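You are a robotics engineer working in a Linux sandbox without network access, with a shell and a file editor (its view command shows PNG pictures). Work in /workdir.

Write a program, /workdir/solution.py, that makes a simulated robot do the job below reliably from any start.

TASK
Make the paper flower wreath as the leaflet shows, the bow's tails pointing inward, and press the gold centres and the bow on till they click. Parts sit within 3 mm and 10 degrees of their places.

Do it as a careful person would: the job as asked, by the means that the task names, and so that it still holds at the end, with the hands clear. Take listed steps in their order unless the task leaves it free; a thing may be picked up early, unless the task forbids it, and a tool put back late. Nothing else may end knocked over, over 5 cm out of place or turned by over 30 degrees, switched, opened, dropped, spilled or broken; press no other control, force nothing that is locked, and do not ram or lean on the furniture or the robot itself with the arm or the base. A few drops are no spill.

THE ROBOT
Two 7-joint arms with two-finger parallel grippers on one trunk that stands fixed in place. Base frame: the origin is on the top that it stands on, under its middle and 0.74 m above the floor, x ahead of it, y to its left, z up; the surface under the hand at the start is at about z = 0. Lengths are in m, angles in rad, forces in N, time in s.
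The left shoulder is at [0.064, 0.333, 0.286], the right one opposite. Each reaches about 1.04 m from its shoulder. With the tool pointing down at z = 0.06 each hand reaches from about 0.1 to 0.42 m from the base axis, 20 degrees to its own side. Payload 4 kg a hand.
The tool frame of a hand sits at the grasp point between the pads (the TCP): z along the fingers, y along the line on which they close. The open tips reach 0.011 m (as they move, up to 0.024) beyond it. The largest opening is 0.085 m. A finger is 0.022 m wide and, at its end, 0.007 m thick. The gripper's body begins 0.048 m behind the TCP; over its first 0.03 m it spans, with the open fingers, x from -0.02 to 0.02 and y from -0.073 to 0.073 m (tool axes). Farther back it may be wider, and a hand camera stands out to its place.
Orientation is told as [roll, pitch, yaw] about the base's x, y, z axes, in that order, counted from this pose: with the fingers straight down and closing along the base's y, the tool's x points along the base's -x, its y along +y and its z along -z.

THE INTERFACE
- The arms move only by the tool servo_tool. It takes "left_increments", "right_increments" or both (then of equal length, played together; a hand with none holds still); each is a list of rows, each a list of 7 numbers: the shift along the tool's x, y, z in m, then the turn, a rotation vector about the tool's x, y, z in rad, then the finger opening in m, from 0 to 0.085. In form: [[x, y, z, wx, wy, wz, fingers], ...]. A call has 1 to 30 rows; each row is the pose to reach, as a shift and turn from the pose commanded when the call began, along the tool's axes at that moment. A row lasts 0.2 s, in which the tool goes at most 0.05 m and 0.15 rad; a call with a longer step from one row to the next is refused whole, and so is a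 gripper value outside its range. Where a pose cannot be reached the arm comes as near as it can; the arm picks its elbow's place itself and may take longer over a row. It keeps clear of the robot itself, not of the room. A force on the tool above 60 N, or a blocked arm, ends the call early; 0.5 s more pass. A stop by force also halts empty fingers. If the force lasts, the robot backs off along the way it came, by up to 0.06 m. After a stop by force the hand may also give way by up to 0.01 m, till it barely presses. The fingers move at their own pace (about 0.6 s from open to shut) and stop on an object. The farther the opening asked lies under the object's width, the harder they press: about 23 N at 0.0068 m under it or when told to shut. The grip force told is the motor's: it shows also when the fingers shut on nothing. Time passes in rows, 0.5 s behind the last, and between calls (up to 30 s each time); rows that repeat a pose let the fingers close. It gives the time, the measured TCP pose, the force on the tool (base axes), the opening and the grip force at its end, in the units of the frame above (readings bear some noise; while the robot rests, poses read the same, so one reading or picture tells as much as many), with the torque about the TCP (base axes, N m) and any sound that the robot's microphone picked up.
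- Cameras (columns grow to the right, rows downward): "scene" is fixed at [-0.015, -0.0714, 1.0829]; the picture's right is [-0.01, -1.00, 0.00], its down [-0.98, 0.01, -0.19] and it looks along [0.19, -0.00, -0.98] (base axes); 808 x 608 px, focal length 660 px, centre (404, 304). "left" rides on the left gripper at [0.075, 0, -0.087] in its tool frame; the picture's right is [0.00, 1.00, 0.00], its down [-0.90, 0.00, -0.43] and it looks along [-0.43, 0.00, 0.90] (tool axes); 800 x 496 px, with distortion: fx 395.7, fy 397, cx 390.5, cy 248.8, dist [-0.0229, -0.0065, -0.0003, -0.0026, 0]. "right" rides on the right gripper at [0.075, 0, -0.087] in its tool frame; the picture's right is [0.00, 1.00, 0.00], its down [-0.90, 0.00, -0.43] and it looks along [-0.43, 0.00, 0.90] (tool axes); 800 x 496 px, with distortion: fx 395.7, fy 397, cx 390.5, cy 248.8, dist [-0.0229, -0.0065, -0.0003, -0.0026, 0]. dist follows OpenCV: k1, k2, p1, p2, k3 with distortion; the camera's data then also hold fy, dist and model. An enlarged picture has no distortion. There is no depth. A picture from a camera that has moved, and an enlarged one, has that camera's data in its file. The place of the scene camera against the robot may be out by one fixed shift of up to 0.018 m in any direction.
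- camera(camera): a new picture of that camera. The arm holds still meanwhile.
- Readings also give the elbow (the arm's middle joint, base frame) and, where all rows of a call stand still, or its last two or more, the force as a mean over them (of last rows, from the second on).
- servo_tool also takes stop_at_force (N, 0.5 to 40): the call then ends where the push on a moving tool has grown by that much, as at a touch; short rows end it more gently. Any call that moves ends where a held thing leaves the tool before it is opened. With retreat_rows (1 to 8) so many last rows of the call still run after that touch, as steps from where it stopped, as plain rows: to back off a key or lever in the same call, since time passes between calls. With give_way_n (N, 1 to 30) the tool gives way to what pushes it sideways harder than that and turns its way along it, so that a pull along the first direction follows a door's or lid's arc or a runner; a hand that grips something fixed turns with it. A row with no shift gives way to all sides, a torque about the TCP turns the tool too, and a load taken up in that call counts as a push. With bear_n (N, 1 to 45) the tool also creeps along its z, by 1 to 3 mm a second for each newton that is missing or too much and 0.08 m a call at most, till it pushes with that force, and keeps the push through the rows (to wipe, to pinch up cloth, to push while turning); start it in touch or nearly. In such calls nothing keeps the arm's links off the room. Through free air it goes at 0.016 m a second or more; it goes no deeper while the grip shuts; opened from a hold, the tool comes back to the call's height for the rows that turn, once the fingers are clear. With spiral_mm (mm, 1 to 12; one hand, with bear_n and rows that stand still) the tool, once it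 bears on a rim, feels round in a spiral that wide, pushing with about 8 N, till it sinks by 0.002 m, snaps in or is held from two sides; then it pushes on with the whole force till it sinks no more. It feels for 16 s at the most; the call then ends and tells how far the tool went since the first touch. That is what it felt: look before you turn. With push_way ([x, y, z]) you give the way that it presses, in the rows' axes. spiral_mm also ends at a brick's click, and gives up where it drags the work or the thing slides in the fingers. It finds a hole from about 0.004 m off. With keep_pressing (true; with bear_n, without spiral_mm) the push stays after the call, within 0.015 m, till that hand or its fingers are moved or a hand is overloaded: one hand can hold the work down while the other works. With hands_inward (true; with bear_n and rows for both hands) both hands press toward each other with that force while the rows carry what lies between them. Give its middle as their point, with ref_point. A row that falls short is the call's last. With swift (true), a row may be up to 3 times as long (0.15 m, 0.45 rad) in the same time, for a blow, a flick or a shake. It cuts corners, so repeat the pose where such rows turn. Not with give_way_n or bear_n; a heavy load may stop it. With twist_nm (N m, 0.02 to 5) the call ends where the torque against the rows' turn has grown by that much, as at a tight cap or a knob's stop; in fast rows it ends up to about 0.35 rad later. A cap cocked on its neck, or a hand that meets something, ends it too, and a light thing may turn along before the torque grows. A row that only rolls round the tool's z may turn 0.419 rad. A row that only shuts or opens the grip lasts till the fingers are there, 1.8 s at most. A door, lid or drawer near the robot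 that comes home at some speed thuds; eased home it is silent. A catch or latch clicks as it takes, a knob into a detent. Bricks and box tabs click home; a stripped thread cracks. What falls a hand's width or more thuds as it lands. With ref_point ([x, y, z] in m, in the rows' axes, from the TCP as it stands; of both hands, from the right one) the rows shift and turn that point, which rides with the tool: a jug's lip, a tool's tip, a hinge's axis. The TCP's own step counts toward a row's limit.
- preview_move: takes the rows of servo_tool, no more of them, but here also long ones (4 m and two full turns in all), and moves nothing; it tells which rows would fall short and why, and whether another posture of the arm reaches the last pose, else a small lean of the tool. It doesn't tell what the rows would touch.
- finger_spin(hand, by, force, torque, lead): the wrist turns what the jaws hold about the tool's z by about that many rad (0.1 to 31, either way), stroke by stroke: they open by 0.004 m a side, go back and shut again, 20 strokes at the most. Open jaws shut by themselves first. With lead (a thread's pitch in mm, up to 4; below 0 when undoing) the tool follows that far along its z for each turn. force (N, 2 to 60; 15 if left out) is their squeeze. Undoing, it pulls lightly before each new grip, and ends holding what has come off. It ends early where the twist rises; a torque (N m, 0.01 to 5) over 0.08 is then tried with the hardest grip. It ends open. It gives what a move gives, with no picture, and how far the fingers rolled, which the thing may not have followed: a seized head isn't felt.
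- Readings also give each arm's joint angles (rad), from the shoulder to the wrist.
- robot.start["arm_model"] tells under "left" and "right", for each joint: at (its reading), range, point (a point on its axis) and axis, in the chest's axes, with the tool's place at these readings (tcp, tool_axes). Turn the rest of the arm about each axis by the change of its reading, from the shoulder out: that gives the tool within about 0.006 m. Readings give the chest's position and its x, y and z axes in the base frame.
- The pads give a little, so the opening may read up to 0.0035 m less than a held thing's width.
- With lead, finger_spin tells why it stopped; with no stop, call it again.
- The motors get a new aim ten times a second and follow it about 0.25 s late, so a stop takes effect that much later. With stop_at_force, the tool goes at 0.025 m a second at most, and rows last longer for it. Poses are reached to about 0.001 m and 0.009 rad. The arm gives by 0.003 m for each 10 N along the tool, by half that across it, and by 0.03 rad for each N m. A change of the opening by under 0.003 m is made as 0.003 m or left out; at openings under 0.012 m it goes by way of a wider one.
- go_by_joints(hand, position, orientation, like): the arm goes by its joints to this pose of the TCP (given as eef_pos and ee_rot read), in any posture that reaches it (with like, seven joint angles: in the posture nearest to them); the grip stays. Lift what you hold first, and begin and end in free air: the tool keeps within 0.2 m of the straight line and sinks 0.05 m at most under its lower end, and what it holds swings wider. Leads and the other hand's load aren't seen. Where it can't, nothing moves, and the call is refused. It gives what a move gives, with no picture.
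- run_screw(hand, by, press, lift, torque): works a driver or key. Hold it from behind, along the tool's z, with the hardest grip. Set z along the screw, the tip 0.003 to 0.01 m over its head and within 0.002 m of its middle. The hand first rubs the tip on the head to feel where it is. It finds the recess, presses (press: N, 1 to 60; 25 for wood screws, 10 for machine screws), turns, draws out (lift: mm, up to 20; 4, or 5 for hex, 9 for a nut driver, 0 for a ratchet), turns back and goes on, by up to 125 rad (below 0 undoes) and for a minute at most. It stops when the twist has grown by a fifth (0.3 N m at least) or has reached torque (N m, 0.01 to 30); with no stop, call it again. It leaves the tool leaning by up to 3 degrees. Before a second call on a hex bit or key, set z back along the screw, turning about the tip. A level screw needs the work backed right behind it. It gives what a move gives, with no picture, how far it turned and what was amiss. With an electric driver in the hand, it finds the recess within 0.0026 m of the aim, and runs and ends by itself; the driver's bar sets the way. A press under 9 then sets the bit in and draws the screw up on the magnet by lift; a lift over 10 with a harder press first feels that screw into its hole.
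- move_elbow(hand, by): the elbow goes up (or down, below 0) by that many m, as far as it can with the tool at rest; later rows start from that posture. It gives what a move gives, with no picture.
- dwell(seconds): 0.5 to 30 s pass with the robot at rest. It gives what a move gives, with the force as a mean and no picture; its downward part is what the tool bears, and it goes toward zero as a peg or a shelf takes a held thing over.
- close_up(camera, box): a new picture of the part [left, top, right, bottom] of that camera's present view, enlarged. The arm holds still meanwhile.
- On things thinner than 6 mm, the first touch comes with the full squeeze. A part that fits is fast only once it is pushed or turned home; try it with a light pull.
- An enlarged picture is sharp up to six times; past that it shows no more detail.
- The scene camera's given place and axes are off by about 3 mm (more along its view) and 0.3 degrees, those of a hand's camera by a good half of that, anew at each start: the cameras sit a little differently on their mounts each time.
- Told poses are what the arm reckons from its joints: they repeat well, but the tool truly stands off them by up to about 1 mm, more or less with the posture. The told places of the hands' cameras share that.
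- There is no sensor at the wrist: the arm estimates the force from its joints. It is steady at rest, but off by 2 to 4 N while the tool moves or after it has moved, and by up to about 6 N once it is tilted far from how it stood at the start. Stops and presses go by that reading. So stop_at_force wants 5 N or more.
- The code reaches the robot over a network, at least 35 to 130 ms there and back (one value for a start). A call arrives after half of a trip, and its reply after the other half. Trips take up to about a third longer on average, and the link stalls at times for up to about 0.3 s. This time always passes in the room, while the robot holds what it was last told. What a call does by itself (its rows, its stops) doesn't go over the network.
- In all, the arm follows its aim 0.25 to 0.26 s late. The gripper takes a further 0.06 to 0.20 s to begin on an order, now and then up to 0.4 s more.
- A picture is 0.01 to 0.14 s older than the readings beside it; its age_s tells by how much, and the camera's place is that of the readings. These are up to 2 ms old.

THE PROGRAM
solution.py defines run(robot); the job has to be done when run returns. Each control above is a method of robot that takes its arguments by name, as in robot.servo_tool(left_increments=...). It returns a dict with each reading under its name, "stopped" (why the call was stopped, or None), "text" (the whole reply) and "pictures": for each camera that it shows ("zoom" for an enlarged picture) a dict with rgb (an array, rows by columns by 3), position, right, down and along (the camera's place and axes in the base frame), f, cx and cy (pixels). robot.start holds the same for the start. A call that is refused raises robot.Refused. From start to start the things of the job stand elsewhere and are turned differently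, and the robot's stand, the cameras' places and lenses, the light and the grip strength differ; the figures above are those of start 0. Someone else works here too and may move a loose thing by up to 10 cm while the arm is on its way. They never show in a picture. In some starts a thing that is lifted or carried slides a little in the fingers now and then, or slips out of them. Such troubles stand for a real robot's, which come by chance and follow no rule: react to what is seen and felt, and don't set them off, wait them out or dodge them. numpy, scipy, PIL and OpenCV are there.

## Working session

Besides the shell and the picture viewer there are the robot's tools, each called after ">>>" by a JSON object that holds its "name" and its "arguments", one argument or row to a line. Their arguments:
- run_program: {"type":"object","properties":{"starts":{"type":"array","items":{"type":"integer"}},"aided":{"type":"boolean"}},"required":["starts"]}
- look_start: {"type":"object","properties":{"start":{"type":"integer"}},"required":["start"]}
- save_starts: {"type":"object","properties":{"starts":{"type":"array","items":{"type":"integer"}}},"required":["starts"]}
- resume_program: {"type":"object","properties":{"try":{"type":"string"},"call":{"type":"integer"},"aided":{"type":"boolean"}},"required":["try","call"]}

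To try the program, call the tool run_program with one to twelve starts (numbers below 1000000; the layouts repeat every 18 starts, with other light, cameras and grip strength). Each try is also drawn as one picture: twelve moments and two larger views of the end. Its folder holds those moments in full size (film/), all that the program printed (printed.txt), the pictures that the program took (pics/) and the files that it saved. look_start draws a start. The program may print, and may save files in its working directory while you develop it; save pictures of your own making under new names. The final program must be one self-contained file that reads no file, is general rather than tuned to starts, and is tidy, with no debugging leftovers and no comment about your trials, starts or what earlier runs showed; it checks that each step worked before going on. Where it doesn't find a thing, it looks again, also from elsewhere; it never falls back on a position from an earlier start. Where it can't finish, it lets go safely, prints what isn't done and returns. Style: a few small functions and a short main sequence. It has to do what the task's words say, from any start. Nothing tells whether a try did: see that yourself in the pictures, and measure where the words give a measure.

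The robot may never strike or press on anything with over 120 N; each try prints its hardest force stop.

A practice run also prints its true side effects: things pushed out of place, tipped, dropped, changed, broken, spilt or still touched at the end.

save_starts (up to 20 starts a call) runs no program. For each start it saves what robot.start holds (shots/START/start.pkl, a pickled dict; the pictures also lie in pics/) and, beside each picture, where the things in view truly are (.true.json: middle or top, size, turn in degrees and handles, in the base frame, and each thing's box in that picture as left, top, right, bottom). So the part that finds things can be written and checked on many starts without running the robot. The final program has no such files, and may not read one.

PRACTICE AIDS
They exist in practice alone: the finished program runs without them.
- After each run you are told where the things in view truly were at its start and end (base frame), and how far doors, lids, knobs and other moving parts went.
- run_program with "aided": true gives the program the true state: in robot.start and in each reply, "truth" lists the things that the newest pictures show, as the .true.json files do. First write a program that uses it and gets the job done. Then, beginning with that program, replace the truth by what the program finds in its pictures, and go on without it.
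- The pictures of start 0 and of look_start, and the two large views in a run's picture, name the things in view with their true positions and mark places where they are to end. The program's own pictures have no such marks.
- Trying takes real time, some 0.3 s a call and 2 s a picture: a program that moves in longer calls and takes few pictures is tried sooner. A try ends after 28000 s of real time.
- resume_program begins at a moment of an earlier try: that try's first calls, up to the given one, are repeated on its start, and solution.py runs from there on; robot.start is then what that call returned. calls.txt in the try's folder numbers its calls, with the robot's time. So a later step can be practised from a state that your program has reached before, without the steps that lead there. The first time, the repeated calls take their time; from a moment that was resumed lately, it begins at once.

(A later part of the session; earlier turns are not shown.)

```bash
cd /workdir && ls && cat build.sh && cat src/a_kit.py
```

```text
build.sh
cal1.py
cal2.py
cal3.py
core.py
dev.py
e1.py
e2.py
e3.py
e4.py
g1.py
g2.py
g3.py
lay.py
lg.sh
lib0.py
lib1.py
pics
pv.py
runs
shots
solution.py
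src
src_bak1
start0
sub.py
t_bow.py
t_cs.py
t_cs2.py
t_cs3.py
t_cs4.py
t_dbg.py
t_dbg2.py
t_dbg3.py
t_det.py
t_g.py
t_leaf.py
t_lie.py
t_lie2.py
t_plan.py
t_rt.py
t_sq.py
t_top.py
t_v.py
t_vis.py
util.py
v
x1.py
x2.py
x3.py
x4.py
#!/bin/bash
# build.sh [dev]
cd /workdir
cat src/a_kit.py src/b_vision.py src/c_arm.py src/d_room.py src/e_table.py src/f_job.py > core.py
if [ "$1" = dev ]; then cat core.py dev.py $2 > solution.py; else cp core.py solution.py; fi
python -c "import solution"
"""Makes the paper flower wreath.

Each part is found in the pictures, taken with the arm and posture that clear the room best,
measured in the fingers, lined up over its peg, put on and checked. Lengths are in m, angles in
rad, and a pose is a 4 x 4 matrix in the base frame.
"""
import heapq
from collections.abc import Sequence
from dataclasses import dataclass
from itertools import product

import cv2
import numpy as np
from scipy.ndimage import map_coordinates
from scipy.optimize import least_squares
from scipy.spatial.transform import Rotation

MM = 0.001
DEG = np.pi / 180


class Setback(Exception):
    """A step did not work; it may be tried again."""


# ---------------------------------------------------------------- geometry

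def pose(position=(0, 0, 0), yaw=0.0, tilt=(0, 0)):
    """A pose turned by yaw about z, then by the rotation vector tilt about the base's x and y."""
    result = np.eye(4)
    result[:3, :3] = (Rotation.from_rotvec([*tilt, 0]) * Rotation.from_euler("z", yaw)).as_matrix()
    result[:3, 3] = position
    return result


def shifted(frame, x=0.0, y=0.0, z=0.0):
    return pose((x, y, z)) @ frame


def apply(frame, points):
    return np.asarray(points) @ frame[:3, :3].T + frame[:3, 3]


def yaw_of(frame):
    return np.arctan2(frame[1, 0] - frame[0, 1], frame[0, 0] + frame[1, 1])


def tilt_of(frame):
    return np.arccos(min(1.0, abs(frame[2, 2])))


def agree(a, b, distance, angle):
    """Whether two poses differ by less than a distance and an angle."""
    change = np.linalg.inv(a) @ b
    return length(change[:3, 3]) < distance and max(abs(yaw_of(change)), tilt_of(change)) < angle


def wrap(angle, period=2 * np.pi):
    return (angle + period / 2) % period - period / 2


def length(vectors):
    return np.linalg.norm(vectors, axis=-1)


def circle(radius, z, count=24):
    angles = np.linspace(0, 2 * np.pi, count + 1)
    return np.stack([radius * np.cos(angles), radius * np.sin(angles), np.full(count + 1, z)], 1)


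def edges(corners, spacing=np.inf, margin=0.0):
    """Short pieces (start, end) spread along a polyline, leaving out a margin at its corners."""
    pieces = []
    for a, b in zip(np.array(corners[:-1], float), np.array(corners[1:], float)):
        span = length(b - a)
        count = max(1, round(span / spacing))
        for along in margin + (span - 2 * margin) * (np.arange(count) + 0.5) / count:
            pieces.append([a + (b - a) * along / span, a + (b - a) * (along / span + 0.01)])
    return np.array(pieces)


# ---------------------------------------------------------------- the kit and the leaflet's plan

@dataclass(frozen=True, eq=False)
class Grip:
    """A way to take a part between the pads."""
    yaws: Sequence          # of the hand against the part, in degrees
    width: float
    height: float           # of the fingertips over the part's base
    mounts: bool = False    # whether it holds the part well enough to put it on a peg
    edge: float = 0.0       # how far the part is from the middle of the pads
    lean: float = 0.0       # of the hand as it takes the part, at best
    tipped: float = 0.0     # lean of the hand at which a fallen part tips back onto its base


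@dataclass(frozen=True, eq=False)
class Lie:
    """A way in which a part may lie: how it then looks, and how it can be taken."""
    period: float           # turn after which it looks the same; 0 if it is round
    grips: tuple
    outline: np.ndarray
    marks: np.ndarray = None    # edges of its dark print, which lies to their left
    body: np.ndarray = None     # points on it, where its outline depends on the view


@dataclass(frozen=True, eq=False)
class Shape:
    """A kind of part. Its origin is the lower end of its hole."""
    radius: float           # of the circle that holds it
    areas: tuple            # least and most that it covers, seen from above
    seat: float             # height of its base on the wreath
    yaw: float              # on the wreath, whose y axis points to the bow
    floor: float            # height that the fingertips keep to clear the layer below
    clicks: bool
    upright: Lie
    fallen: tuple


def flower_lies(rim, vein_end, flats, tips, height):
    """Six petals with veins on one face; rim holds their radii (mm) at 0, 7, ... 28 degrees."""
    def on_petal(x, y):
        return x, y, 3.4 + 0.305 * (np.hypot(x, y) - 8.5)

    def sixfold(*lines):
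        return np.concatenate([apply(pose(yaw=k * 60 * DEG), np.concatenate(lines)) for k in range(6)]) * MM

    angles = np.arange(-28, 29, 7) * DEG
    petal = edges([on_petal(r * np.cos(a), r * np.sin(a)) for r, a in zip(np.r_[rim[:0:-1], rim], angles)])
    strip = [on_petal(x, y) for x, y in
             ((8.5, -0.35), (vein_end, -0.35), (vein_end, 0.35), (8.5, 0.35), (8.5, -0.35))]
    ends = np.concatenate([edges(strip[1:3]), edges(strip[3:5])])
    sides = [edges(side, (vein_end - 8.5) / 4, 0.7) for side in (strip[0:2], strip[2:4])]
    top = on_petal(rim[0], 0)[2]
    hole = edges(circle(2.4, 0, 18))[:3]
    grips = Grip(range(0, 360, 60), flats, height, True), Grip(range(30, 360, 60), tips, height)
    by_hub = Grip(range(0, 360, 30), 0.0135, (top - 2.3) * MM, lean=-12 * DEG, tipped=82 * DEG)
    return (Lie(60 * DEG, grips, sixfold(petal, sides[0], hole[:1] + (0, 0, 3)), sixfold(ends, ends, *sides)),
            (Lie(60 * DEG, (by_hub,), sixfold(petal - (0, 0, 0.8), hole) * (1, 1, -1) + (0, 0, top * MM)),))


def centre_lies():
    """A cylinder with a dome; once fallen it rests at any slant, with its hole toward its +x."""
    body = np.concatenate([circle(r, z, 36)[:-1] for r, z in ((6, 0), (6, 9.5), (4.4, 12), (2, 13))]) * MM
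    across = tuple(Grip((yaw,), 0.0125, 0.002, edge=0.006, tipped=70 * DEG) for yaw in (0, 180))
    fallen = []
    for slant in (90, 120, 150, 180):
        frame = pose(tilt=(0, -slant * DEG)) @ pose((0, 0, -0.0065))
        frame = shifted(frame, z=-apply(frame, body)[:, 2].min())
        hole = apply(frame, edges(circle(2.4 * MM, 0, 16)))
        fallen.append(Lie(360 * DEG, across, hole[:0] if slant == 90 else hole, body=apply(frame, body)))
    return Lie(0, (Grip(range(0, 360, 20), 0.0125, 0.0048, True),), hole[:0], body=body), tuple(fallen)


def bow_lies():
    """Two loops with dark insets and two tails, which point along its -y."""
    inset = edges([(8.4, -1.6, 10.2), (25.5, -7.3, 10.2), (25.5, 8.7, 10.2), (8.4, 1.6, 10.2),
                   (8.4, -1.6, 10.2)], 3, 1) * MM
    loop = edges([(7, -4.4, 10.2), (29, -11.5, 10.2), (29, 13.3, 10.2), (7, 4.8, 10.2)], 4, 3) * MM
    tail = edges([(2.4, -9, 1.4), (9.1, -29.8, 1.4), (13, -23.8, 1.4), (19.9, -25, 1.4),
                  (12.2, -9, 1.4)], 3, 0.5) * MM

    def mirrored(*lines):
        return np.concatenate([*lines, np.concatenate(lines)[:, ::-1] * (-1, 1, 1)])

    grips = Grip(range(0, 360, 180), 0.014, 0.004, True), Grip(range(90, 360, 180), 0.0584, 0.0035)
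    by_loops = tuple(Grip((yaw,), 0.0584, 0.003, lean=-30 * DEG, tipped=78 * DEG) for yaw in (270, 90))
    return (Lie(360 * DEG, grips, mirrored(inset, loop, tail), mirrored(inset)),
            (Lie(360 * DEG, by_loops, mirrored(loop, tail) * (1, 1, 0) + (0, 0, 0.0115)),))


SHAPES = {
    "leaf": Shape(0.0285, (1200e-6, 2700e-6), 0.009, 0, 0.011, False,
                  *flower_lies([28.3, 27.4, 25.3, 22.7, 18.7], 23.95, 0.0507, 0.057, 0.004)),
    "large": Shape(0.024, (1120e-6, 2300e-6), 0.012, 30 * DEG, 0.020, False,
                   *flower_lies([23.8, 23.6, 23.2, 21.9, 18.6], 19.94, 0.0452, 0.048, 0.0035)),
    "small": Shape(0.0166, (500e-6, 1120e-6), 0.015, 0, 0.0215, False,
                   *flower_lies([16.6, 16.5, 16.1, 15.3, 13.0], 13.85, 0.0316, 0.0335, 0.0024)),
    "centre": Shape(0.006, (30e-6, 350e-6), 0.018, 0, 0.021, True, *centre_lies()),
    "bow": Shape(0.032, (550e-6, 2000e-6), 0.009, 0, 0.010, True, *bow_lies()),
}

RING_INNER, RING_OUTER, RING_TOP, PEG_CIRCLE = 0.047, 0.095, 0.009, 0.071
PEGS = {"white": (200 * DEG, 0.0245), "red": (270 * DEG, 0.0245), "blue": (340 * DEG, 0.0245),
        "bow": (90 * DEG, 0.017)}      # bearing on the ring, height of the tip
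FLOWERS = ("white", "red", "blue")
STEPS = ([("leaf", "green", peg) for peg in FLOWERS]            # shape, colour, peg
         + [("large", peg, peg) for peg in FLOWERS]
         + [("small", peg, peg) for peg in FLOWERS]
         + [("centre", "gold", peg) for peg in FLOWERS]
         + [("bow", "purple", "bow")])

# The leaflet's frame lies at the middle of its foot, x toward its back. Its drawings of the ring
# are given by their middle (to the left, up the sheet) and their half height.
LEAFLET_HALF, LEAFLET_SHEET, LEAFLET_SLOPE, LEAFLET_DEPTH = 0.21, 0.30, 61.5 * DEG, 0.18
DRAWINGS = ((0.152, 0.19, 0.035), (0.051, 0.19, 0.035), (-0.05, 0.19, 0.035), (-0.15, 0.19, 0.035),
            (0.151, 0.058, 0.035), (-0.05, 0.07, 0.035), (-0.15, 0.065, 0.046))


def on_leaflet(left, up):
    return np.stack([0.003 + up * np.cos(LEAFLET_SLOPE), left, up * np.sin(LEAFLET_SLOPE)], -1)


def peg_tip(ring, peg):
    bearing, height = PEGS[peg]
    return apply(ring, [PEG_CIRCLE * np.cos(bearing), PEG_CIRCLE * np.sin(bearing), height])
```

```bash
cd /workdir && cat src/f_job.py
```

```text
# ---------------------------------------------------------------- handling a part

PLAY = 0.010        # by which the fingers stand wider than a part that they are about to take
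LEANS = np.arange(-30, 31, 6) * DEG     # that a hand may have as it takes a part


def grasp_pose(grip, yaw, lean=0.0):
    """The tool's pose in the part's frame; a leaning hand takes it near the pads' lower corners."""
    edge = np.clip(grip.edge + 0.02 * lean, -0.006, 0.006)
    height = max(grip.height, 0.0016 + (PAD_HALF - abs(edge)) * abs(np.sin(lean)))
    return (pose((0, 0, height), yaw) @ pose(tilt=(0, lean)) @ FINGERS_DOWN
            @ pose((edge, 0, -tip_reach(grip.width))))


def tipping_pose(load):
    """The tool's pose, against the spot where a fallen part is to land, that stands it on edge."""
    radius, middle = load.part.shape.radius, apply(load.hold, (0, 0, 0.005))
    tool = pose((-radius, 0, radius + 0.003), tilt=(0, load.grip.tipped)) @ FINGERS_DOWN @ pose(-middle)
    hand = hand_spheres(load.grip.width)
    return shifted(tool, z=max(0, (hand[:, 3] + 0.001 - apply(tool, hand[:, :3])[:, 2]).max()))


def mounting_ways(table, arm, shape, grip, hold, peg):
    """Ways to the peg for a part so held: beside it, where the camera sees it; over it; down."""
    options = []
    for yaw in yaw_of(table.ring) + shape.yaw + np.arange(0, 2 * np.pi - 0.01, shape.upright.period or 20 * DEG):
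        seated = pose((*peg_tip(table.ring, peg)[:2], shape.seat), yaw) @ np.linalg.inv(hold)
        options.append((0, [at_hover(seated @ pose((-0.045, 0, 0))), at_hover(seated), seated], yaw))
    return table.room.ways(arm, grip.width + PLAY, options)


def grasping_ways(table, arm, part, peg):
    """Ways to take a part; those that can go on to its peg are much preferred."""
    ways = []
    for rank, grip in enumerate(part.lie.grips):
        pads = np.array([(x, side * (grip.width + PLAY + 0.01) / 2, tip_reach(grip.width))
                         for x in (-0.006, 0.006) for side in (1, -1)])
        options, onward = [], {}
        for yaw in grip.yaws:
            key = yaw % round(part.lie.period / DEG or 1)
            if grip.mounts and key not in onward:
                hold = np.linalg.inv(grasp_pose(grip, yaw * DEG))
                onward[key] = [way.cost for way in mounting_ways(table, arm, part.shape, grip, hold, peg)]
            for lean in LEANS if not grip.mounts or part.shape.clicks else [0]:
                grasp = grasp_pose(grip, yaw * DEG, lean)
                tool = part.frame @ grasp
                direct = bool(lean == 0 and onward.get(key))
                crowding = np.clip(0.014 - table.space(apply(tool, pads), part).min(), 0, 0.014)
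                cost = rank + 300 * crowding + 4 * abs(lean - grip.lean)
                cost += min(*onward[key], 3) / 2 if direct else 4
                options.append((cost, [at_hover(tool), tool], (grip, grasp, direct)))
        ways += table.room.ways(arm, grip.width + PLAY, options)
    return ways


def approach(table, part, peg):
    """Takes a hand over a part, again and again till the part lies as it was planned for."""
    table.room.widen(part.place, 0.1)
    for _ in range(4):
        ways = [way for arm in table.room.arms for way in grasping_ways(table, arm, part, peg)]
        if not ways:
            table.forget(part)
        way = table.room.go(ways)
        lie, planned = part.lie, part.frame
        table.measure(way.arm, part)
        if part.lie is lie and agree(planned, part.frame, 0.005, 6 * DEG):
            return way.arm, *way.choice
    raise Setback("it does not stay in its place")


def pick_up(table, arm, part, grip, grasp):
    tool = part.frame @ grasp
    arm.move(shifted(tool, z=0.02))
    if not arm.move(tool, 0.003, stop_at_force=8):
        raise Setback("the fingers met something")
    squeeze = 0.008 if part.shape.clicks else 0.0035
    least_width = grip.width - 0.7 * squeeze
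    arm.set_fingers(grip.width - squeeze)
    if not least_width < arm.width < grip.width + 0.0025:
        arm.set_fingers(grip.width + PLAY)
        raise Setback("the fingers did not close on it")
    table.parts.remove(part)
    arm.load = Load(part, grip, np.linalg.inv(arm.tool) @ part.frame, least_width)
    arm.rise()


def regauge(arm):
    """Measures how the part sits in the fingers now."""
    part = arm.load.part
    part.frame = arm.tool @ arm.load.hold
    if not part.gauge(arm):
        raise Setback("it sits askew in the fingers")
    arm.load.hold = np.linalg.inv(arm.tool) @ part.frame


def let_go(arm, opening):
    arm.load = None
    arm.set_fingers(opening)
    arm.rise()


def free_spots(table, arm, peg):
    """The best spots (cost, place) for the held part: clear ones from which it can go to its peg."""
    shape = arm.load.part.shape
    spots = TABLE[::10, ::10][table.seen[::10, ::10]] * (1, 1, 0)
    spots = spots[(spots[:, 0] > 0.06) & (length(spots - table.ring[:3, 3]) < 0.45)]
    space = np.minimum(table.space(spots), table.room.free(spots).min(0) - 0.03) - shape.radius
    grip = shape.upright.grips[0]
    hold = np.linalg.inv(grasp_pose(grip, 0))
    takers = [taker for taker in table.room.arms if mounting_ways(table, taker, shape, grip, hold, peg)]
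    awkward = np.min([np.maximum(np.abs(length((spots - taker.chain.shoulder)[:, :2]) - 0.45) - 0.13, 0)
                      for taker in takers or table.room.arms], axis=0)
    costs = (40 * awkward + 40 * np.maximum(0.05 - space, 0) + 40 * np.maximum(0.2 - length(spots), 0)
             + 3 * length(spots - arm.tool[:3, 3]) + 1000 * (space < 0.015))
    return [(costs[k], spots[k]) for k in np.argsort(costs)[:80]]


def set_down(table, arm, peg):
    """Lays the held part on a free spot; a fallen one is stood on edge, so that it tips over."""
    part = arm.load.part
    if part.fallen:
        release, opening = tipping_pose(arm.load), 2 * part.shape.radius + 0.015
    else:
        release, opening = np.linalg.inv(arm.load.hold), arm.load.grip.width + 0.008
    hand = hand_spheres(opening)
    low = hand[apply(release, hand[:, :3])[:, 2] - hand[:, 3] < 0.033]
    options = []
    for (cost, spot), yaw in product(free_spots(table, arm, peg), np.arange(0, 360, 30) * DEG):
        tool = pose(spot, yaw) @ release
        crowding = max(0, (low[:, 3] - table.space(apply(tool, low[:, :3]))).max())
        options.append((cost + 500 * crowding, [at_hover(tool), tool], pose(spot, yaw)))
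    part.frame = table.room.go(table.room.ways(arm, opening, options)).choice
    arm.move(shifted(part.frame @ release, z=0.015))
    arm.move(part.frame @ release, 0.002, stop_at_force=8)
    part.lie = part.shape.upright
    table.parts.append(part)
    let_go(arm, opening)


def sight_peg(table, arm, peg):
    """Carries the part beside its peg and measures that; gives its tip and the part's yaw on it."""
    load = arm.load
    for _ in range(3):
        yaw = table.room.go(mounting_ways(table, arm, load.part.shape, load.grip, load.hold, peg)).choice
        expected = peg_tip(table.ring, peg)
        tip = find_peg(arm.look(expected, 0.012), expected, 0.006)
        if tip is not None:
            table.ring = shifted(table.ring, *(tip - expected))
            return tip, yaw
        table.locate_ring([arm])
    raise Setback("its peg is not to be seen")


def thread(arm, tip, yaw):
    """Lowers the held part over the peg; tells whether the peg went into its hole."""
    shape = arm.load.part.shape

    def tool_at(height):
        return pose((*tip[:2], height), yaw) @ np.linalg.inv(arm.load.hold)

    regauge(arm)
    arm.move(at_hover(tool_at(0)))
    arm.move(tool_at(tip[2] + 0.005), 0.008)
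    regauge(arm)
    arm.move(tool_at(tip[2] + 0.0015), 0.002)
    tips = apply(tool_at(0), (0, 0, tip_reach(arm.width)))[2]
    lowest = min(max(shape.seat + (0.002 if shape.clicks else 0.001), shape.floor - tips), tip[2] - 0.004)
    arm.move(tool_at(lowest), 0.001, stop_at_force=8)
    regauge(arm)
    miss = (arm.tool @ arm.load.hold)[:3, 3] - (*tip[:2], lowest)
    return arm.clicked or (miss[2] < 0.0018 and length(miss[:2]) < 0.0025)


def press(arm):
    """Pushes straight down, harder step by step, till it clicks; then eases off."""
    start = arm.aim
    for depth in np.arange(0.002, 0.03, 0.002):
        if arm.clicked or arm.force[2] > 30:
            break
        arm.move(shifted(start, z=-depth), 0.001)
    arm.move(shifted(arm.aim, z=arm.tool[2, 3] - arm.aim[2, 3]), 0.004)


def press_from_above(arm, frame):
    """Presses a part that stands on its peg with the tips of the shut fingers."""
    arm.set_fingers(0.0)
    over = pose((*frame[:2, 3], frame[2, 3] + 0.018 + tip_reach(0)), yaw_of(arm.aim @ FINGERS_DOWN))
    arm.move(at_hover(over) @ FINGERS_DOWN)
    arm.move(over @ FINGERS_DOWN, 0.004, stop_at_force=8)
    press(arm)
    arm.rise()


def put_on(table, arm, peg):
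    """Puts the held part on its peg and checks how it sits; if badly, it counts as loose again."""
    part, arm.clicked = arm.load.part, False
    for aside in (0, 0.8 * MM, -0.8 * MM):
        tip, yaw = sight_peg(table, arm, peg)
        if thread(arm, tip + aside * arm.tool[:3, 0], yaw):
            break
        arm.rise()
    else:
        raise Setback("it does not go on its peg")
    if part.shape.clicks:
        press(arm)
    let_go(arm, arm.load.grip.width + 0.008)
    part.frame = seated = pose((*tip[:2], part.shape.seat), yaw)
    if part.shape.clicks and not arm.clicked:
        press_from_above(arm, seated)
    if arm.clicked:
        return
    if not part.gauge(arm):
        raise Setback("it is not on its peg")
    if part.shape.clicks or not agree(seated, part.frame, 0.003, 8 * DEG):
        table.parts.append(part)
        raise Setback("it sits badly on its peg")


def free_hands(table, peg):
    """Lifts the hands off the work and lays down what they hold."""
    for arm in table.room.arms:
        arm.rise()
        if arm.load:
            set_down(table, arm, peg)


def mount(table, kind, colour, peg):
    """Gets one part onto its peg, by way of a better spot if need be."""
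    part = Part(kind, colour, pose(peg_tip(table.ring, peg)))
    for _ in range(10):
        try:
            free_hands(table, peg)
            part = table.find(kind, colour, part.place)
            arm, grip, grasp, direct = approach(table, part, peg)
            pick_up(table, arm, part, grip, grasp)
            if direct:
                return put_on(table, arm, peg)
            set_down(table, arm, peg)
        except Setback as reason:
            print(f"Trouble with the {colour} {kind}: {reason}.")
    raise Setback(f"the {colour} {kind} could not be put on")


def get_bearings(robot, arms):
    """Finds the leaflet, takes the arms out of the scene camera's view and finds ring and parts."""
    pictures = [Picture.of(robot.start["pictures"]["scene"]), *(arm.first_picture for arm in arms)]
    for _ in range(4):
        leaflet, score = find_leaflet(pictures)
        if score > 0.4:
            break
        for arm in arms:
            arm.move(shifted(arm.aim, z=0.04) @ pose(yaw=0.6))
        pictures[1:] = [arm.look() for arm in arms]
    else:
        raise Setback("the leaflet is not to be seen")
    table = Table(robot, Room(arms, leaflet))
    table.room.withdraw()
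    scene = table.scene()
    table.locate_ring(arms)
    scene.position += table.scene_shift
    table.room.leaflet, _ = find_leaflet([scene, *pictures[1:]])
    table.room.withdraw()
    table.note(table.scene())
    return table


def run(robot):
    arms, steps = [Arm(robot, "left"), Arm(robot, "right")], list(STEPS)
    try:
        table = get_bearings(robot, arms)
        while steps:
            mount(table, *steps[0])
            del steps[0]
        table.room.withdraw()
    except (Setback, robot.Refused) as reason:
        print(f"Stopping: {reason}.")
    print("Not done:", steps) if steps else print("The wreath is done.")
```

```bash
cd /workdir && cat src/c_arm.py src/d_room.py
```

```text
# ---------------------------------------------------------------- the robot's body

FINGERS_DOWN = np.diag([-1.0, 1.0, -1.0, 1.0])
UPPER_ARM, FOREARM, HAND = 0.4208, 0.3143, 0.3095
WIDE_OPEN, PAD_HALF = 0.085, 0.011
CAMERA = np.array([0.075, 0, -0.087])       # in the tool frame
HOVER = 0.075       # height of the TCP at which the fingers clear everything on the table
MAST = np.array([(0, 0, 0.03, 0.05), (0, 0, 0.075, 0.045), (0.04, 0, 0.11, 0.036),
                 (0, 0, 0.115, 0.04), (-0.07, 0, 0.115, 0.045)]
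                + [(0.033 - 0.265 * z, 0, z, 0.027) for z in np.arange(0.16, 1.0, 0.035)])
HAND_SPHERES = 16


def tip_reach(opening):
    """How far the fingertips stand beyond the TCP at this opening."""
    return np.interp(opening, (0, 0.015, 0.03, 0.046, 0.057, 0.066, 0.085),
                     (0.0240, 0.0242, 0.0234, 0.0215, 0.0196, 0.0173, 0.0108))


def at_hover(tool):
    return shifted(tool, z=HOVER - tool[2, 3])


def hand_spheres(opening):
    """Spheres (x, y, z, radius) round the hand in the tool frame; the fingers come first."""
    tip, half = tip_reach(opening), opening / 2
    paired = ((0, half + 0.004, tip - 0.01, 0.013), (0, half + 0.009, tip - 0.035, 0.016),
              (0, 0.03 + 0.6 * half, -0.045, 0.022), (0, 0.035 + 0.3 * half, -0.07, 0.022),
              (0.055, 0.025, -0.162, 0.025))
    return np.array([(x, side * y, z, r) for x, y, z, r in paired for side in (1, -1)]
                    + [(0.08, 0, -0.097, 0.022), (0, 0, -0.09, 0.042), (0, 0, -0.13, 0.042),
                       (0, 0, -0.175, 0.043), (0, 0, -0.22, 0.04), (0, 0, -0.265, 0.04)])


def gap(a, b):
    """The least distance between the spheres a (..., n, 4) and the spheres b (m, 4)."""
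    squares = ((a[..., :3] ** 2).sum(-1)[..., None] + (b[:, :3] ** 2).sum(-1)
               - 2 * a[..., :3] @ b[:, :3].T)
    return (np.sqrt(np.maximum(squares, 0)) - a[..., 3:] - b[:, 3]).min((-1, -2))


class Chain:
    """The kinematics of one arm, for many postures at once."""

    def __init__(self, start, side):
        model, chest = start["arm_model"][side], np.array(start["chest position"])
        self.zero, self.limits = np.array(model["at"]), np.array(model["range"])
        self.points = np.array(model["point"]) + chest
        self.axes = np.array(model["axis"]) / length(model["axis"])[:, None]
        self.tcp, self.tool_axes = np.array(model["tcp"]) + chest, np.array(model["tool_axes"]).T
        self.shoulder = np.array([*self.points[0, :2], self.points[1, 2]])
        self.column = np.array([(*self.shoulder[:2], z, 0.048) for z in np.arange(0.03, 0.3, 0.042)])

    def forward(self, joints):
        """The joints' points and axes and the tool's poses."""
        turn, shift = np.tile(np.eye(3), (len(joints), 1, 1)), np.zeros((len(joints), 3))
        points, axes = [], []
        for point, axis, angles in zip(self.points, self.axes, (joints - self.zero).T):
            points.append(turn @ point + shift)
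            axes.append(turn @ axis)
            turn = turn @ Rotation.from_rotvec(angles[:, None] * axis).as_matrix()
            shift = points[-1] - turn @ point
        tools = np.tile(np.eye(4), (len(joints), 1, 1))
        tools[:, :3, :3], tools[:, :3, 3] = turn @ self.tool_axes, turn @ self.tcp + shift
        return np.stack(points, 1), np.stack(axes, 1), tools

    def upright(self, tools):
        """Postures near the tool poses with the elbow straight over the line to the wrist."""
        wrist = tools[:, :3, 3] - HAND * tools[:, :3, 2] - self.shoulder
        span = np.clip(length(wrist), 0.2, 0.73)
        joints = np.zeros((len(tools), 7))
        joints[:, 0] = np.arctan2(wrist[:, 1], wrist[:, 0]) * np.sign(self.axes[0, 2])
        joints[:, 1] = (np.arctan2(length(wrist[:, :2]), wrist[:, 2])
                        - np.arccos((UPPER_ARM ** 2 + span ** 2 - FOREARM ** 2) / (2 * UPPER_ARM * span)))
        joints[:, 3] = np.arccos((span ** 2 - UPPER_ARM ** 2 - FOREARM ** 2) / (2 * UPPER_ARM * FOREARM))
        joints[:, 5] = np.pi - joints[:, 1] - joints[:, 3]
        _, axes, reached = self.forward(joints)
        have, want = reached[:, :3, 0], tools[:, :3, 0]
        joints[:, 6] = np.arctan2((np.cross(have, want) * axes[:, 6]).sum(1), (have * want).sum(1))
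        return joints

    def round_about(self, places, rolls, degrees):
        """Upright postures every so many degrees round the shoulder, at places (radius, height)."""
        tools = [pose((*self.shoulder[:2], height), bearing * DEG) @ pose((radius, 0, 0)) @ FINGERS_DOWN
                 for (radius, height), bearing in product(places, range(-120, 121, degrees))]
        return np.array([(*joints[:6], roll) for joints in self.upright(np.array(tools)) for roll in rolls])

    def inverse(self, tools, seeds):
        """Postures for the tool poses that keep the seeds' third joint, and which are usable."""
        joints, free = seeds.copy(), [0, 1, 3, 4, 5, 6]
        for _ in range(16):
            flipped = np.cos(joints[:, 4]) < -0.1       # the wrist has two postures for each pose
            joints[flipped, 4:] = joints[flipped, 4:] * (1, -1, 1) + (np.pi, 0, np.pi)
            points, axes, reached = self.forward(joints)
            turn = Rotation.from_matrix(tools[:, :3, :3] @ reached[:, :3, :3].transpose(0, 2, 1))
            error = np.hstack([tools[:, :3, 3] - reached[:, :3, 3], 0.3 * turn.as_rotvec()])
            levers = reached[:, None, :3, 3] - points
            jacobian = np.concatenate([np.cross(axes, levers), 0.3 * axes], 2)[:, free]
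            step = np.linalg.solve(jacobian @ jacobian.transpose(0, 2, 1) + 1e-5 * np.eye(6),
                                   jacobian @ error[..., None])[..., 0]
            joints[:, free] += step / np.maximum(1, np.abs(step).max(1, keepdims=True) / 0.5)
        joints = wrap(joints)
        spare = np.minimum(joints - self.limits[:, 0] - (0.2, 0.1, 0.2, 0.3, 0.2, 0.1, 0.2),
                           self.limits[:, 1] - joints - (0.2, 0.1, 0.2, 0.04, 0.2, 0.1, 0.2))
        return joints, (length(error) < 1 * MM) & (spare > 0).all(1)

    def spheres(self, joints, opening):
        """Spheres round the moving links, from the fingers to the shoulder."""
        points, axes, tools = self.forward(joints)
        hand = hand_spheres(opening)
        middles = [tools[:, :3, :3] @ sphere[:3] + tools[:, :3, 3] for sphere in hand]
        radii = list(hand[:, 3])
        for joint, above, wide, radius in ((5, 3, 0.022, 0.044), (3, 1, 0.026, 0.053), (1, None, 0.026, 0.053)):
            middles += [points[:, joint] + side * wide * axes[:, joint] for side in (1, -1)]
            radii += [radius] * 2
            if above is not None:
                shares = np.arange(1, 7) / 7
                middles += [points[:, joint] + s * (points[:, above] - points[:, joint]) for s in shares]
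                radii += [radius - 0.002] * 6
        middles = np.stack(middles, 1)
        return np.concatenate([middles, np.broadcast_to(np.array(radii)[:, None], (*middles.shape[:2], 1))], 2)


class Arm:
    """One arm with its hand and camera: its latest readings, its aim and what it holds."""

    def __init__(self, robot, side):
        self.robot, self.side, self.chain = robot, side, Chain(robot.start, side)
        self.load, self.opening, self.clicked = None, WIDE_OPEN, False
        self.read(robot.start)
        self.aim = self.first_tool = self.tool
        self.first_picture = Picture.of(robot.start["pictures"][side])
        self.camera_shift, self.camera_fit = np.zeros(3), 0.55
        self.calibrate(self.first_picture)

    def read(self, reply):
        self.tool = pose(reply[f"{self.side}_eef_pos"])
        self.tool[:3, :3] = Rotation.from_euler("xyz", reply[f"{self.side}_ee_rot"]).as_matrix()
        self.tool = self.tool @ FINGERS_DOWN
        self.joints = np.array(reply[f"{self.side}_joint angles"])
        self.width = reply[f"{self.side}_grip_width"]
        self.force = np.array(reply[f"{self.side}_contact_force"])
        self.clicked |= "snap" in str(reply.get("heard"))

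    def arrive(self, reply, aim):
        """Takes in the reply to a move; tells whether the move ran to its end."""
        self.read(reply)
        self.aim = self.tool if reply["stopped"] else aim
        if self.load and self.width < self.load.least_width:
            self.load.part.frame, self.load = pose((*self.tool[:2, 3], 0)), None
            raise Setback("the part left the fingers")
        return not reply["stopped"]

    def spheres(self):
        spheres = [*self.chain.spheres(self.joints[None], self.width)[0], *self.chain.column]
        if self.load:
            spheres.append((*(self.tool @ self.load.hold)[:3, 3], self.load.part.shape.radius + 0.008))
        return np.array(spheres)

    def swing(self, joints):
        """Goes to a posture along the straight line in the joints."""
        tool = self.chain.forward(joints[None])[2][0]
        angles = Rotation.from_matrix((tool @ FINGERS_DOWN)[:3, :3]).as_euler("xyz")
        reply = self.robot.go_by_joints(hand=self.side, position=tool[:3, 3].tolist(),
                                        orientation=angles.tolist(), like=joints.tolist())
        if not self.arrive(reply, tool):
            raise Setback(f"the {self.side} arm was stopped on its way")

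    def move(self, target, step=0.02, **options):
        """Moves the tool straight to a pose nearby, by at most step in a row, and lets it settle."""
        change = np.linalg.inv(self.aim) @ target
        shift = np.r_[change[:3, 3], Rotation.from_matrix(change[:3, :3]).as_rotvec()]
        count = int(np.clip(np.ceil(max(length(shift[:3]) / step, length(shift[3:]) / 0.1)), 1, 28))
        rows = [[*(shift * min(1, k / count)).tolist(), float(self.opening)] for k in range(1, count + 3)]
        return self.arrive(self.robot.servo_tool(**{f"{self.side}_increments": rows}, **options), target)

    def set_fingers(self, opening):
        if opening != self.opening:
            self.opening = opening
            self.move(self.aim)

    def rise(self):
        if self.tool[2, 3] < HOVER - 2 * MM:
            self.move(at_hover(self.aim), 0.01)

    def calibrate(self, picture):
        if self.camera_fit < 0.85 and self.width > 0.04 and not self.load:
            shift, fit = camera_shift(picture, self.tool, self.width)
            if fit > self.camera_fit:
                self.camera_shift, self.camera_fit = shift, fit

    def look(self, point=None, half=None):
        """A picture from the hand; with a point, an enlarged one of what lies within half of it."""
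        if point is None:
            data = self.robot.camera(camera=self.side)["pictures"][self.side]
            self.calibrate(Picture.of(data))
        else:
            box = self.first_picture.box(apply(self.first_tool @ np.linalg.inv(self.tool), point), half)
            data = self.robot.close_up(camera=self.side, box=box)["pictures"]["zoom"]
        return Picture.of(data, self.tool[:3, :3] @ self.camera_shift)


# ---------------------------------------------------------------- moving through the room

@dataclass(eq=False)
class Way:
    """Postures of an arm: the first is reached through free air, the others by short moves."""
    cost: float
    arm: Arm
    joints: np.ndarray
    opening: float
    choice: object


class Room:
    """Keeps the arms clear of leaflet, walls, robot and table. One works while the other rests."""

    def __init__(self, arms, leaflet):
        self.arms, self.leaflet = arms, leaflet
        self.sides, self.rests = (np.inf, -np.inf), {}
        for arm in arms:
            self.widen(arm.chain.shoulder, 0.11)
            for *middle, radius in arm.spheres():
                self.widen(middle, radius + 0.005)
        for arm in arms:
            other = self.other(arm).chain
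            postures = arm.chain.round_about([(0.3, 0.42)], (0, 1.6, -1.6), 5)
            clear = np.minimum(self.clearance(arm, postures, WIDE_OPEN, other.column).min(1), 0.025)
            apart = np.minimum(length(arm.chain.forward(postures)[2][:, :3, 3] - other.shoulder), 0.72)
            self.rests[arm] = postures[np.argmax(20 * clear + apart - 0.01 * np.abs(postures[:, 6]))]

    def other(self, arm):
        return self.arms[arm is self.arms[0]]

    def widen(self, point, margin):
        """Walls may stand at the sides, so the arms stay near where something is known to be."""
        lateral = apply(np.linalg.inv(self.leaflet), point)[1]
        self.sides = min(self.sides[0], lateral - margin), max(self.sides[1], lateral + margin)

    def free(self, points):
        """The distances of points from the leaflet and from the walls."""
        x, y, z = np.moveaxis(apply(np.linalg.inv(self.leaflet), points), -1, 0)
        off_sheet = np.maximum(z * np.cos(LEAFLET_SLOPE) - x * np.sin(LEAFLET_SLOPE),
                               z - LEAFLET_SHEET * np.sin(LEAFLET_SLOPE))
        leaflet = np.hypot(np.maximum(off_sheet, 0), np.maximum(np.abs(y) - LEAFLET_HALF, 0))
        walls = np.minimum.reduce([LEAFLET_DEPTH - x, y - self.sides[0], self.sides[1] - y])
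        return np.stack([leaflet - 0.01, walls])

    def clearance(self, arm, joints, opening, others):
        """For each posture, the room left to leaflet, walls, robot and, lastly, the table."""
        spheres = arm.chain.spheres(joints, opening)[:, :-2]        # the shoulder stays in its place
        robot = np.minimum(gap(spheres, np.concatenate([MAST, others])),
                           gap(spheres[:, :HAND_SPHERES], arm.chain.column))
        return np.stack([*(self.free(spheres[..., :3]) - spheres[..., 3]).min(-1), robot - 0.008,
                         3 * ((spheres[..., 2] - spheres[..., 3]).min(1) - 0.038)], 1)

    def ways(self, arm, opening, options):
        """The options (cost, tool poses, choice) that the arm can follow, with their full cost."""
        other = self.other(arm)
        others = np.concatenate([other.chain.spheres(self.rests[other][None], WIDE_OPEN)[0],
                                 other.chain.column])
        costs, runs, choices = zip(*options)
        tools = np.reshape(runs, (-1, 4, 4))
        seeds, shape, ways = arm.chain.upright(tools), np.shape(runs)[:2], []
        for swivel in (0, -0.6, 0.6):
            seeds[:, 2] = swivel
            joints, usable = arm.chain.inverse(tools, seeds)
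            clear = np.zeros(len(tools))
            clear[usable] = self.clearance(arm, joints[usable], opening, others)[:, :3].min(1)
            joints, clear = joints.reshape(*shape, 7), clear.reshape(shape).min(1)
            cost = (np.array(costs) + 40 * np.maximum(0.04 - clear, 0) + abs(swivel)
                    + 0.3 * np.abs(joints[:, 0] - arm.joints).max(1)
                    + np.maximum(0.8 - joints[:, :, 3].min(1), 0))
            good = (clear > 0) & (np.ptp(joints, axis=1).max(1) < 1)
            ways += [Way(cost[k], arm, joints[k], opening, choices[k]) for k in np.flatnonzero(good)]
        return ways

    def route(self, arm, goal):
        """The shortest chain of postures to goal with clear straight lines between them, or None."""
        others = self.other(arm).spheres()
        places = (0.28, 0.11), (0.4, 0.11), (0.52, 0.11), (0.65, 0.11), (0.27, 0.22), (0.3, 0.42)
        lifted = np.array([arm.joints, goal]) - (0, 0.25, 0, 0, 0, 0, 0)
        stops = np.vstack([lifted, arm.chain.round_about(places, (arm.joints[6], goal[6]), 15)])
        stops = stops[self.clearance(arm, stops, arm.opening, others).min(1) > 0.015]
        nodes = np.vstack([arm.joints, goal, stops])
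        needed = np.minimum(self.clearance(arm, nodes, arm.opening, others), 0.022) - 0.005
        steps = length((nodes[:, None] - nodes) * (1, 1, 1, 1, 0.5, 0.5, 0.3)) + 0.2
        if arm.load:        # is carried low
            steps[:, 2:] += 10 * np.abs(arm.chain.forward(stops)[2][:, 2, 3] - 0.11)
        queue, reached, checks = [(0, 0, [0])], set(), 0
        while queue and checks < 1500:
            _, cost, path = heapq.heappop(queue)
            if path[-1] in reached:
                continue
            checks += 1
            ends = nodes[[path[-2:][0], path[-1]]]
            line = np.linspace(*ends, 2 + int(np.abs(np.diff(ends, axis=0) * (25, 25, 25, 25, 15, 15, 8)).max()))
            if (self.clearance(arm, line, arm.opening, others) < needed[path[-2:]].min(0)).any():
                continue
            if path[-1] == 1:
                return nodes[path]
            reached.add(path[-1])
            for k in set(range(len(nodes))) - reached:
                total = cost + steps[path[-1], k]
                heapq.heappush(queue, (total + 1.5 * (steps[k, 1] - 0.2), total, path + [k]))
        return None

    def travel(self, arm, goal):
        """Takes the arm through free air to a posture; tells whether there was a route."""
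        path = self.route(arm, goal)
        if path is None:
            return False
        try:
            for a, b in zip(path[:-1], path[1:]):
                for joints in np.linspace(a, b, 2 + int(np.abs(b - a)[:6].max() / 1.1))[1:]:
                    arm.swing(joints)
        except arm.robot.Refused:
            return False
        return True

    def rest(self, arm):
        points = arm.chain.forward(np.array([arm.joints, self.rests[arm]]))[0]
        return length(points[0] - points[1]).max() < 0.02 or self.travel(arm, self.rests[arm])

    def withdraw(self):
        for arm in (*self.arms, self.arms[0]):
            self.rest(arm)

    def go(self, ways):
        """Takes an arm to the beginning of the best way that can be reached, and gives that way."""
        for _ in range(min(len(ways), 10)):
            way = min(ways, key=lambda way: way.cost)
            arm, other = way.arm, self.other(way.arm)
            if self.rest(other) or (self.rest(arm) and self.rest(other)):
                if not arm.load:
                    arm.set_fingers(way.opening)
                if self.travel(arm, way.joints[0]):
                    return way
            for alike in ways:
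                if alike.arm is arm:
                    alike.cost += 3 * np.exp(-2 * length(alike.joints[0] - way.joints[0]))
        raise Setback("no arm can get there")
```

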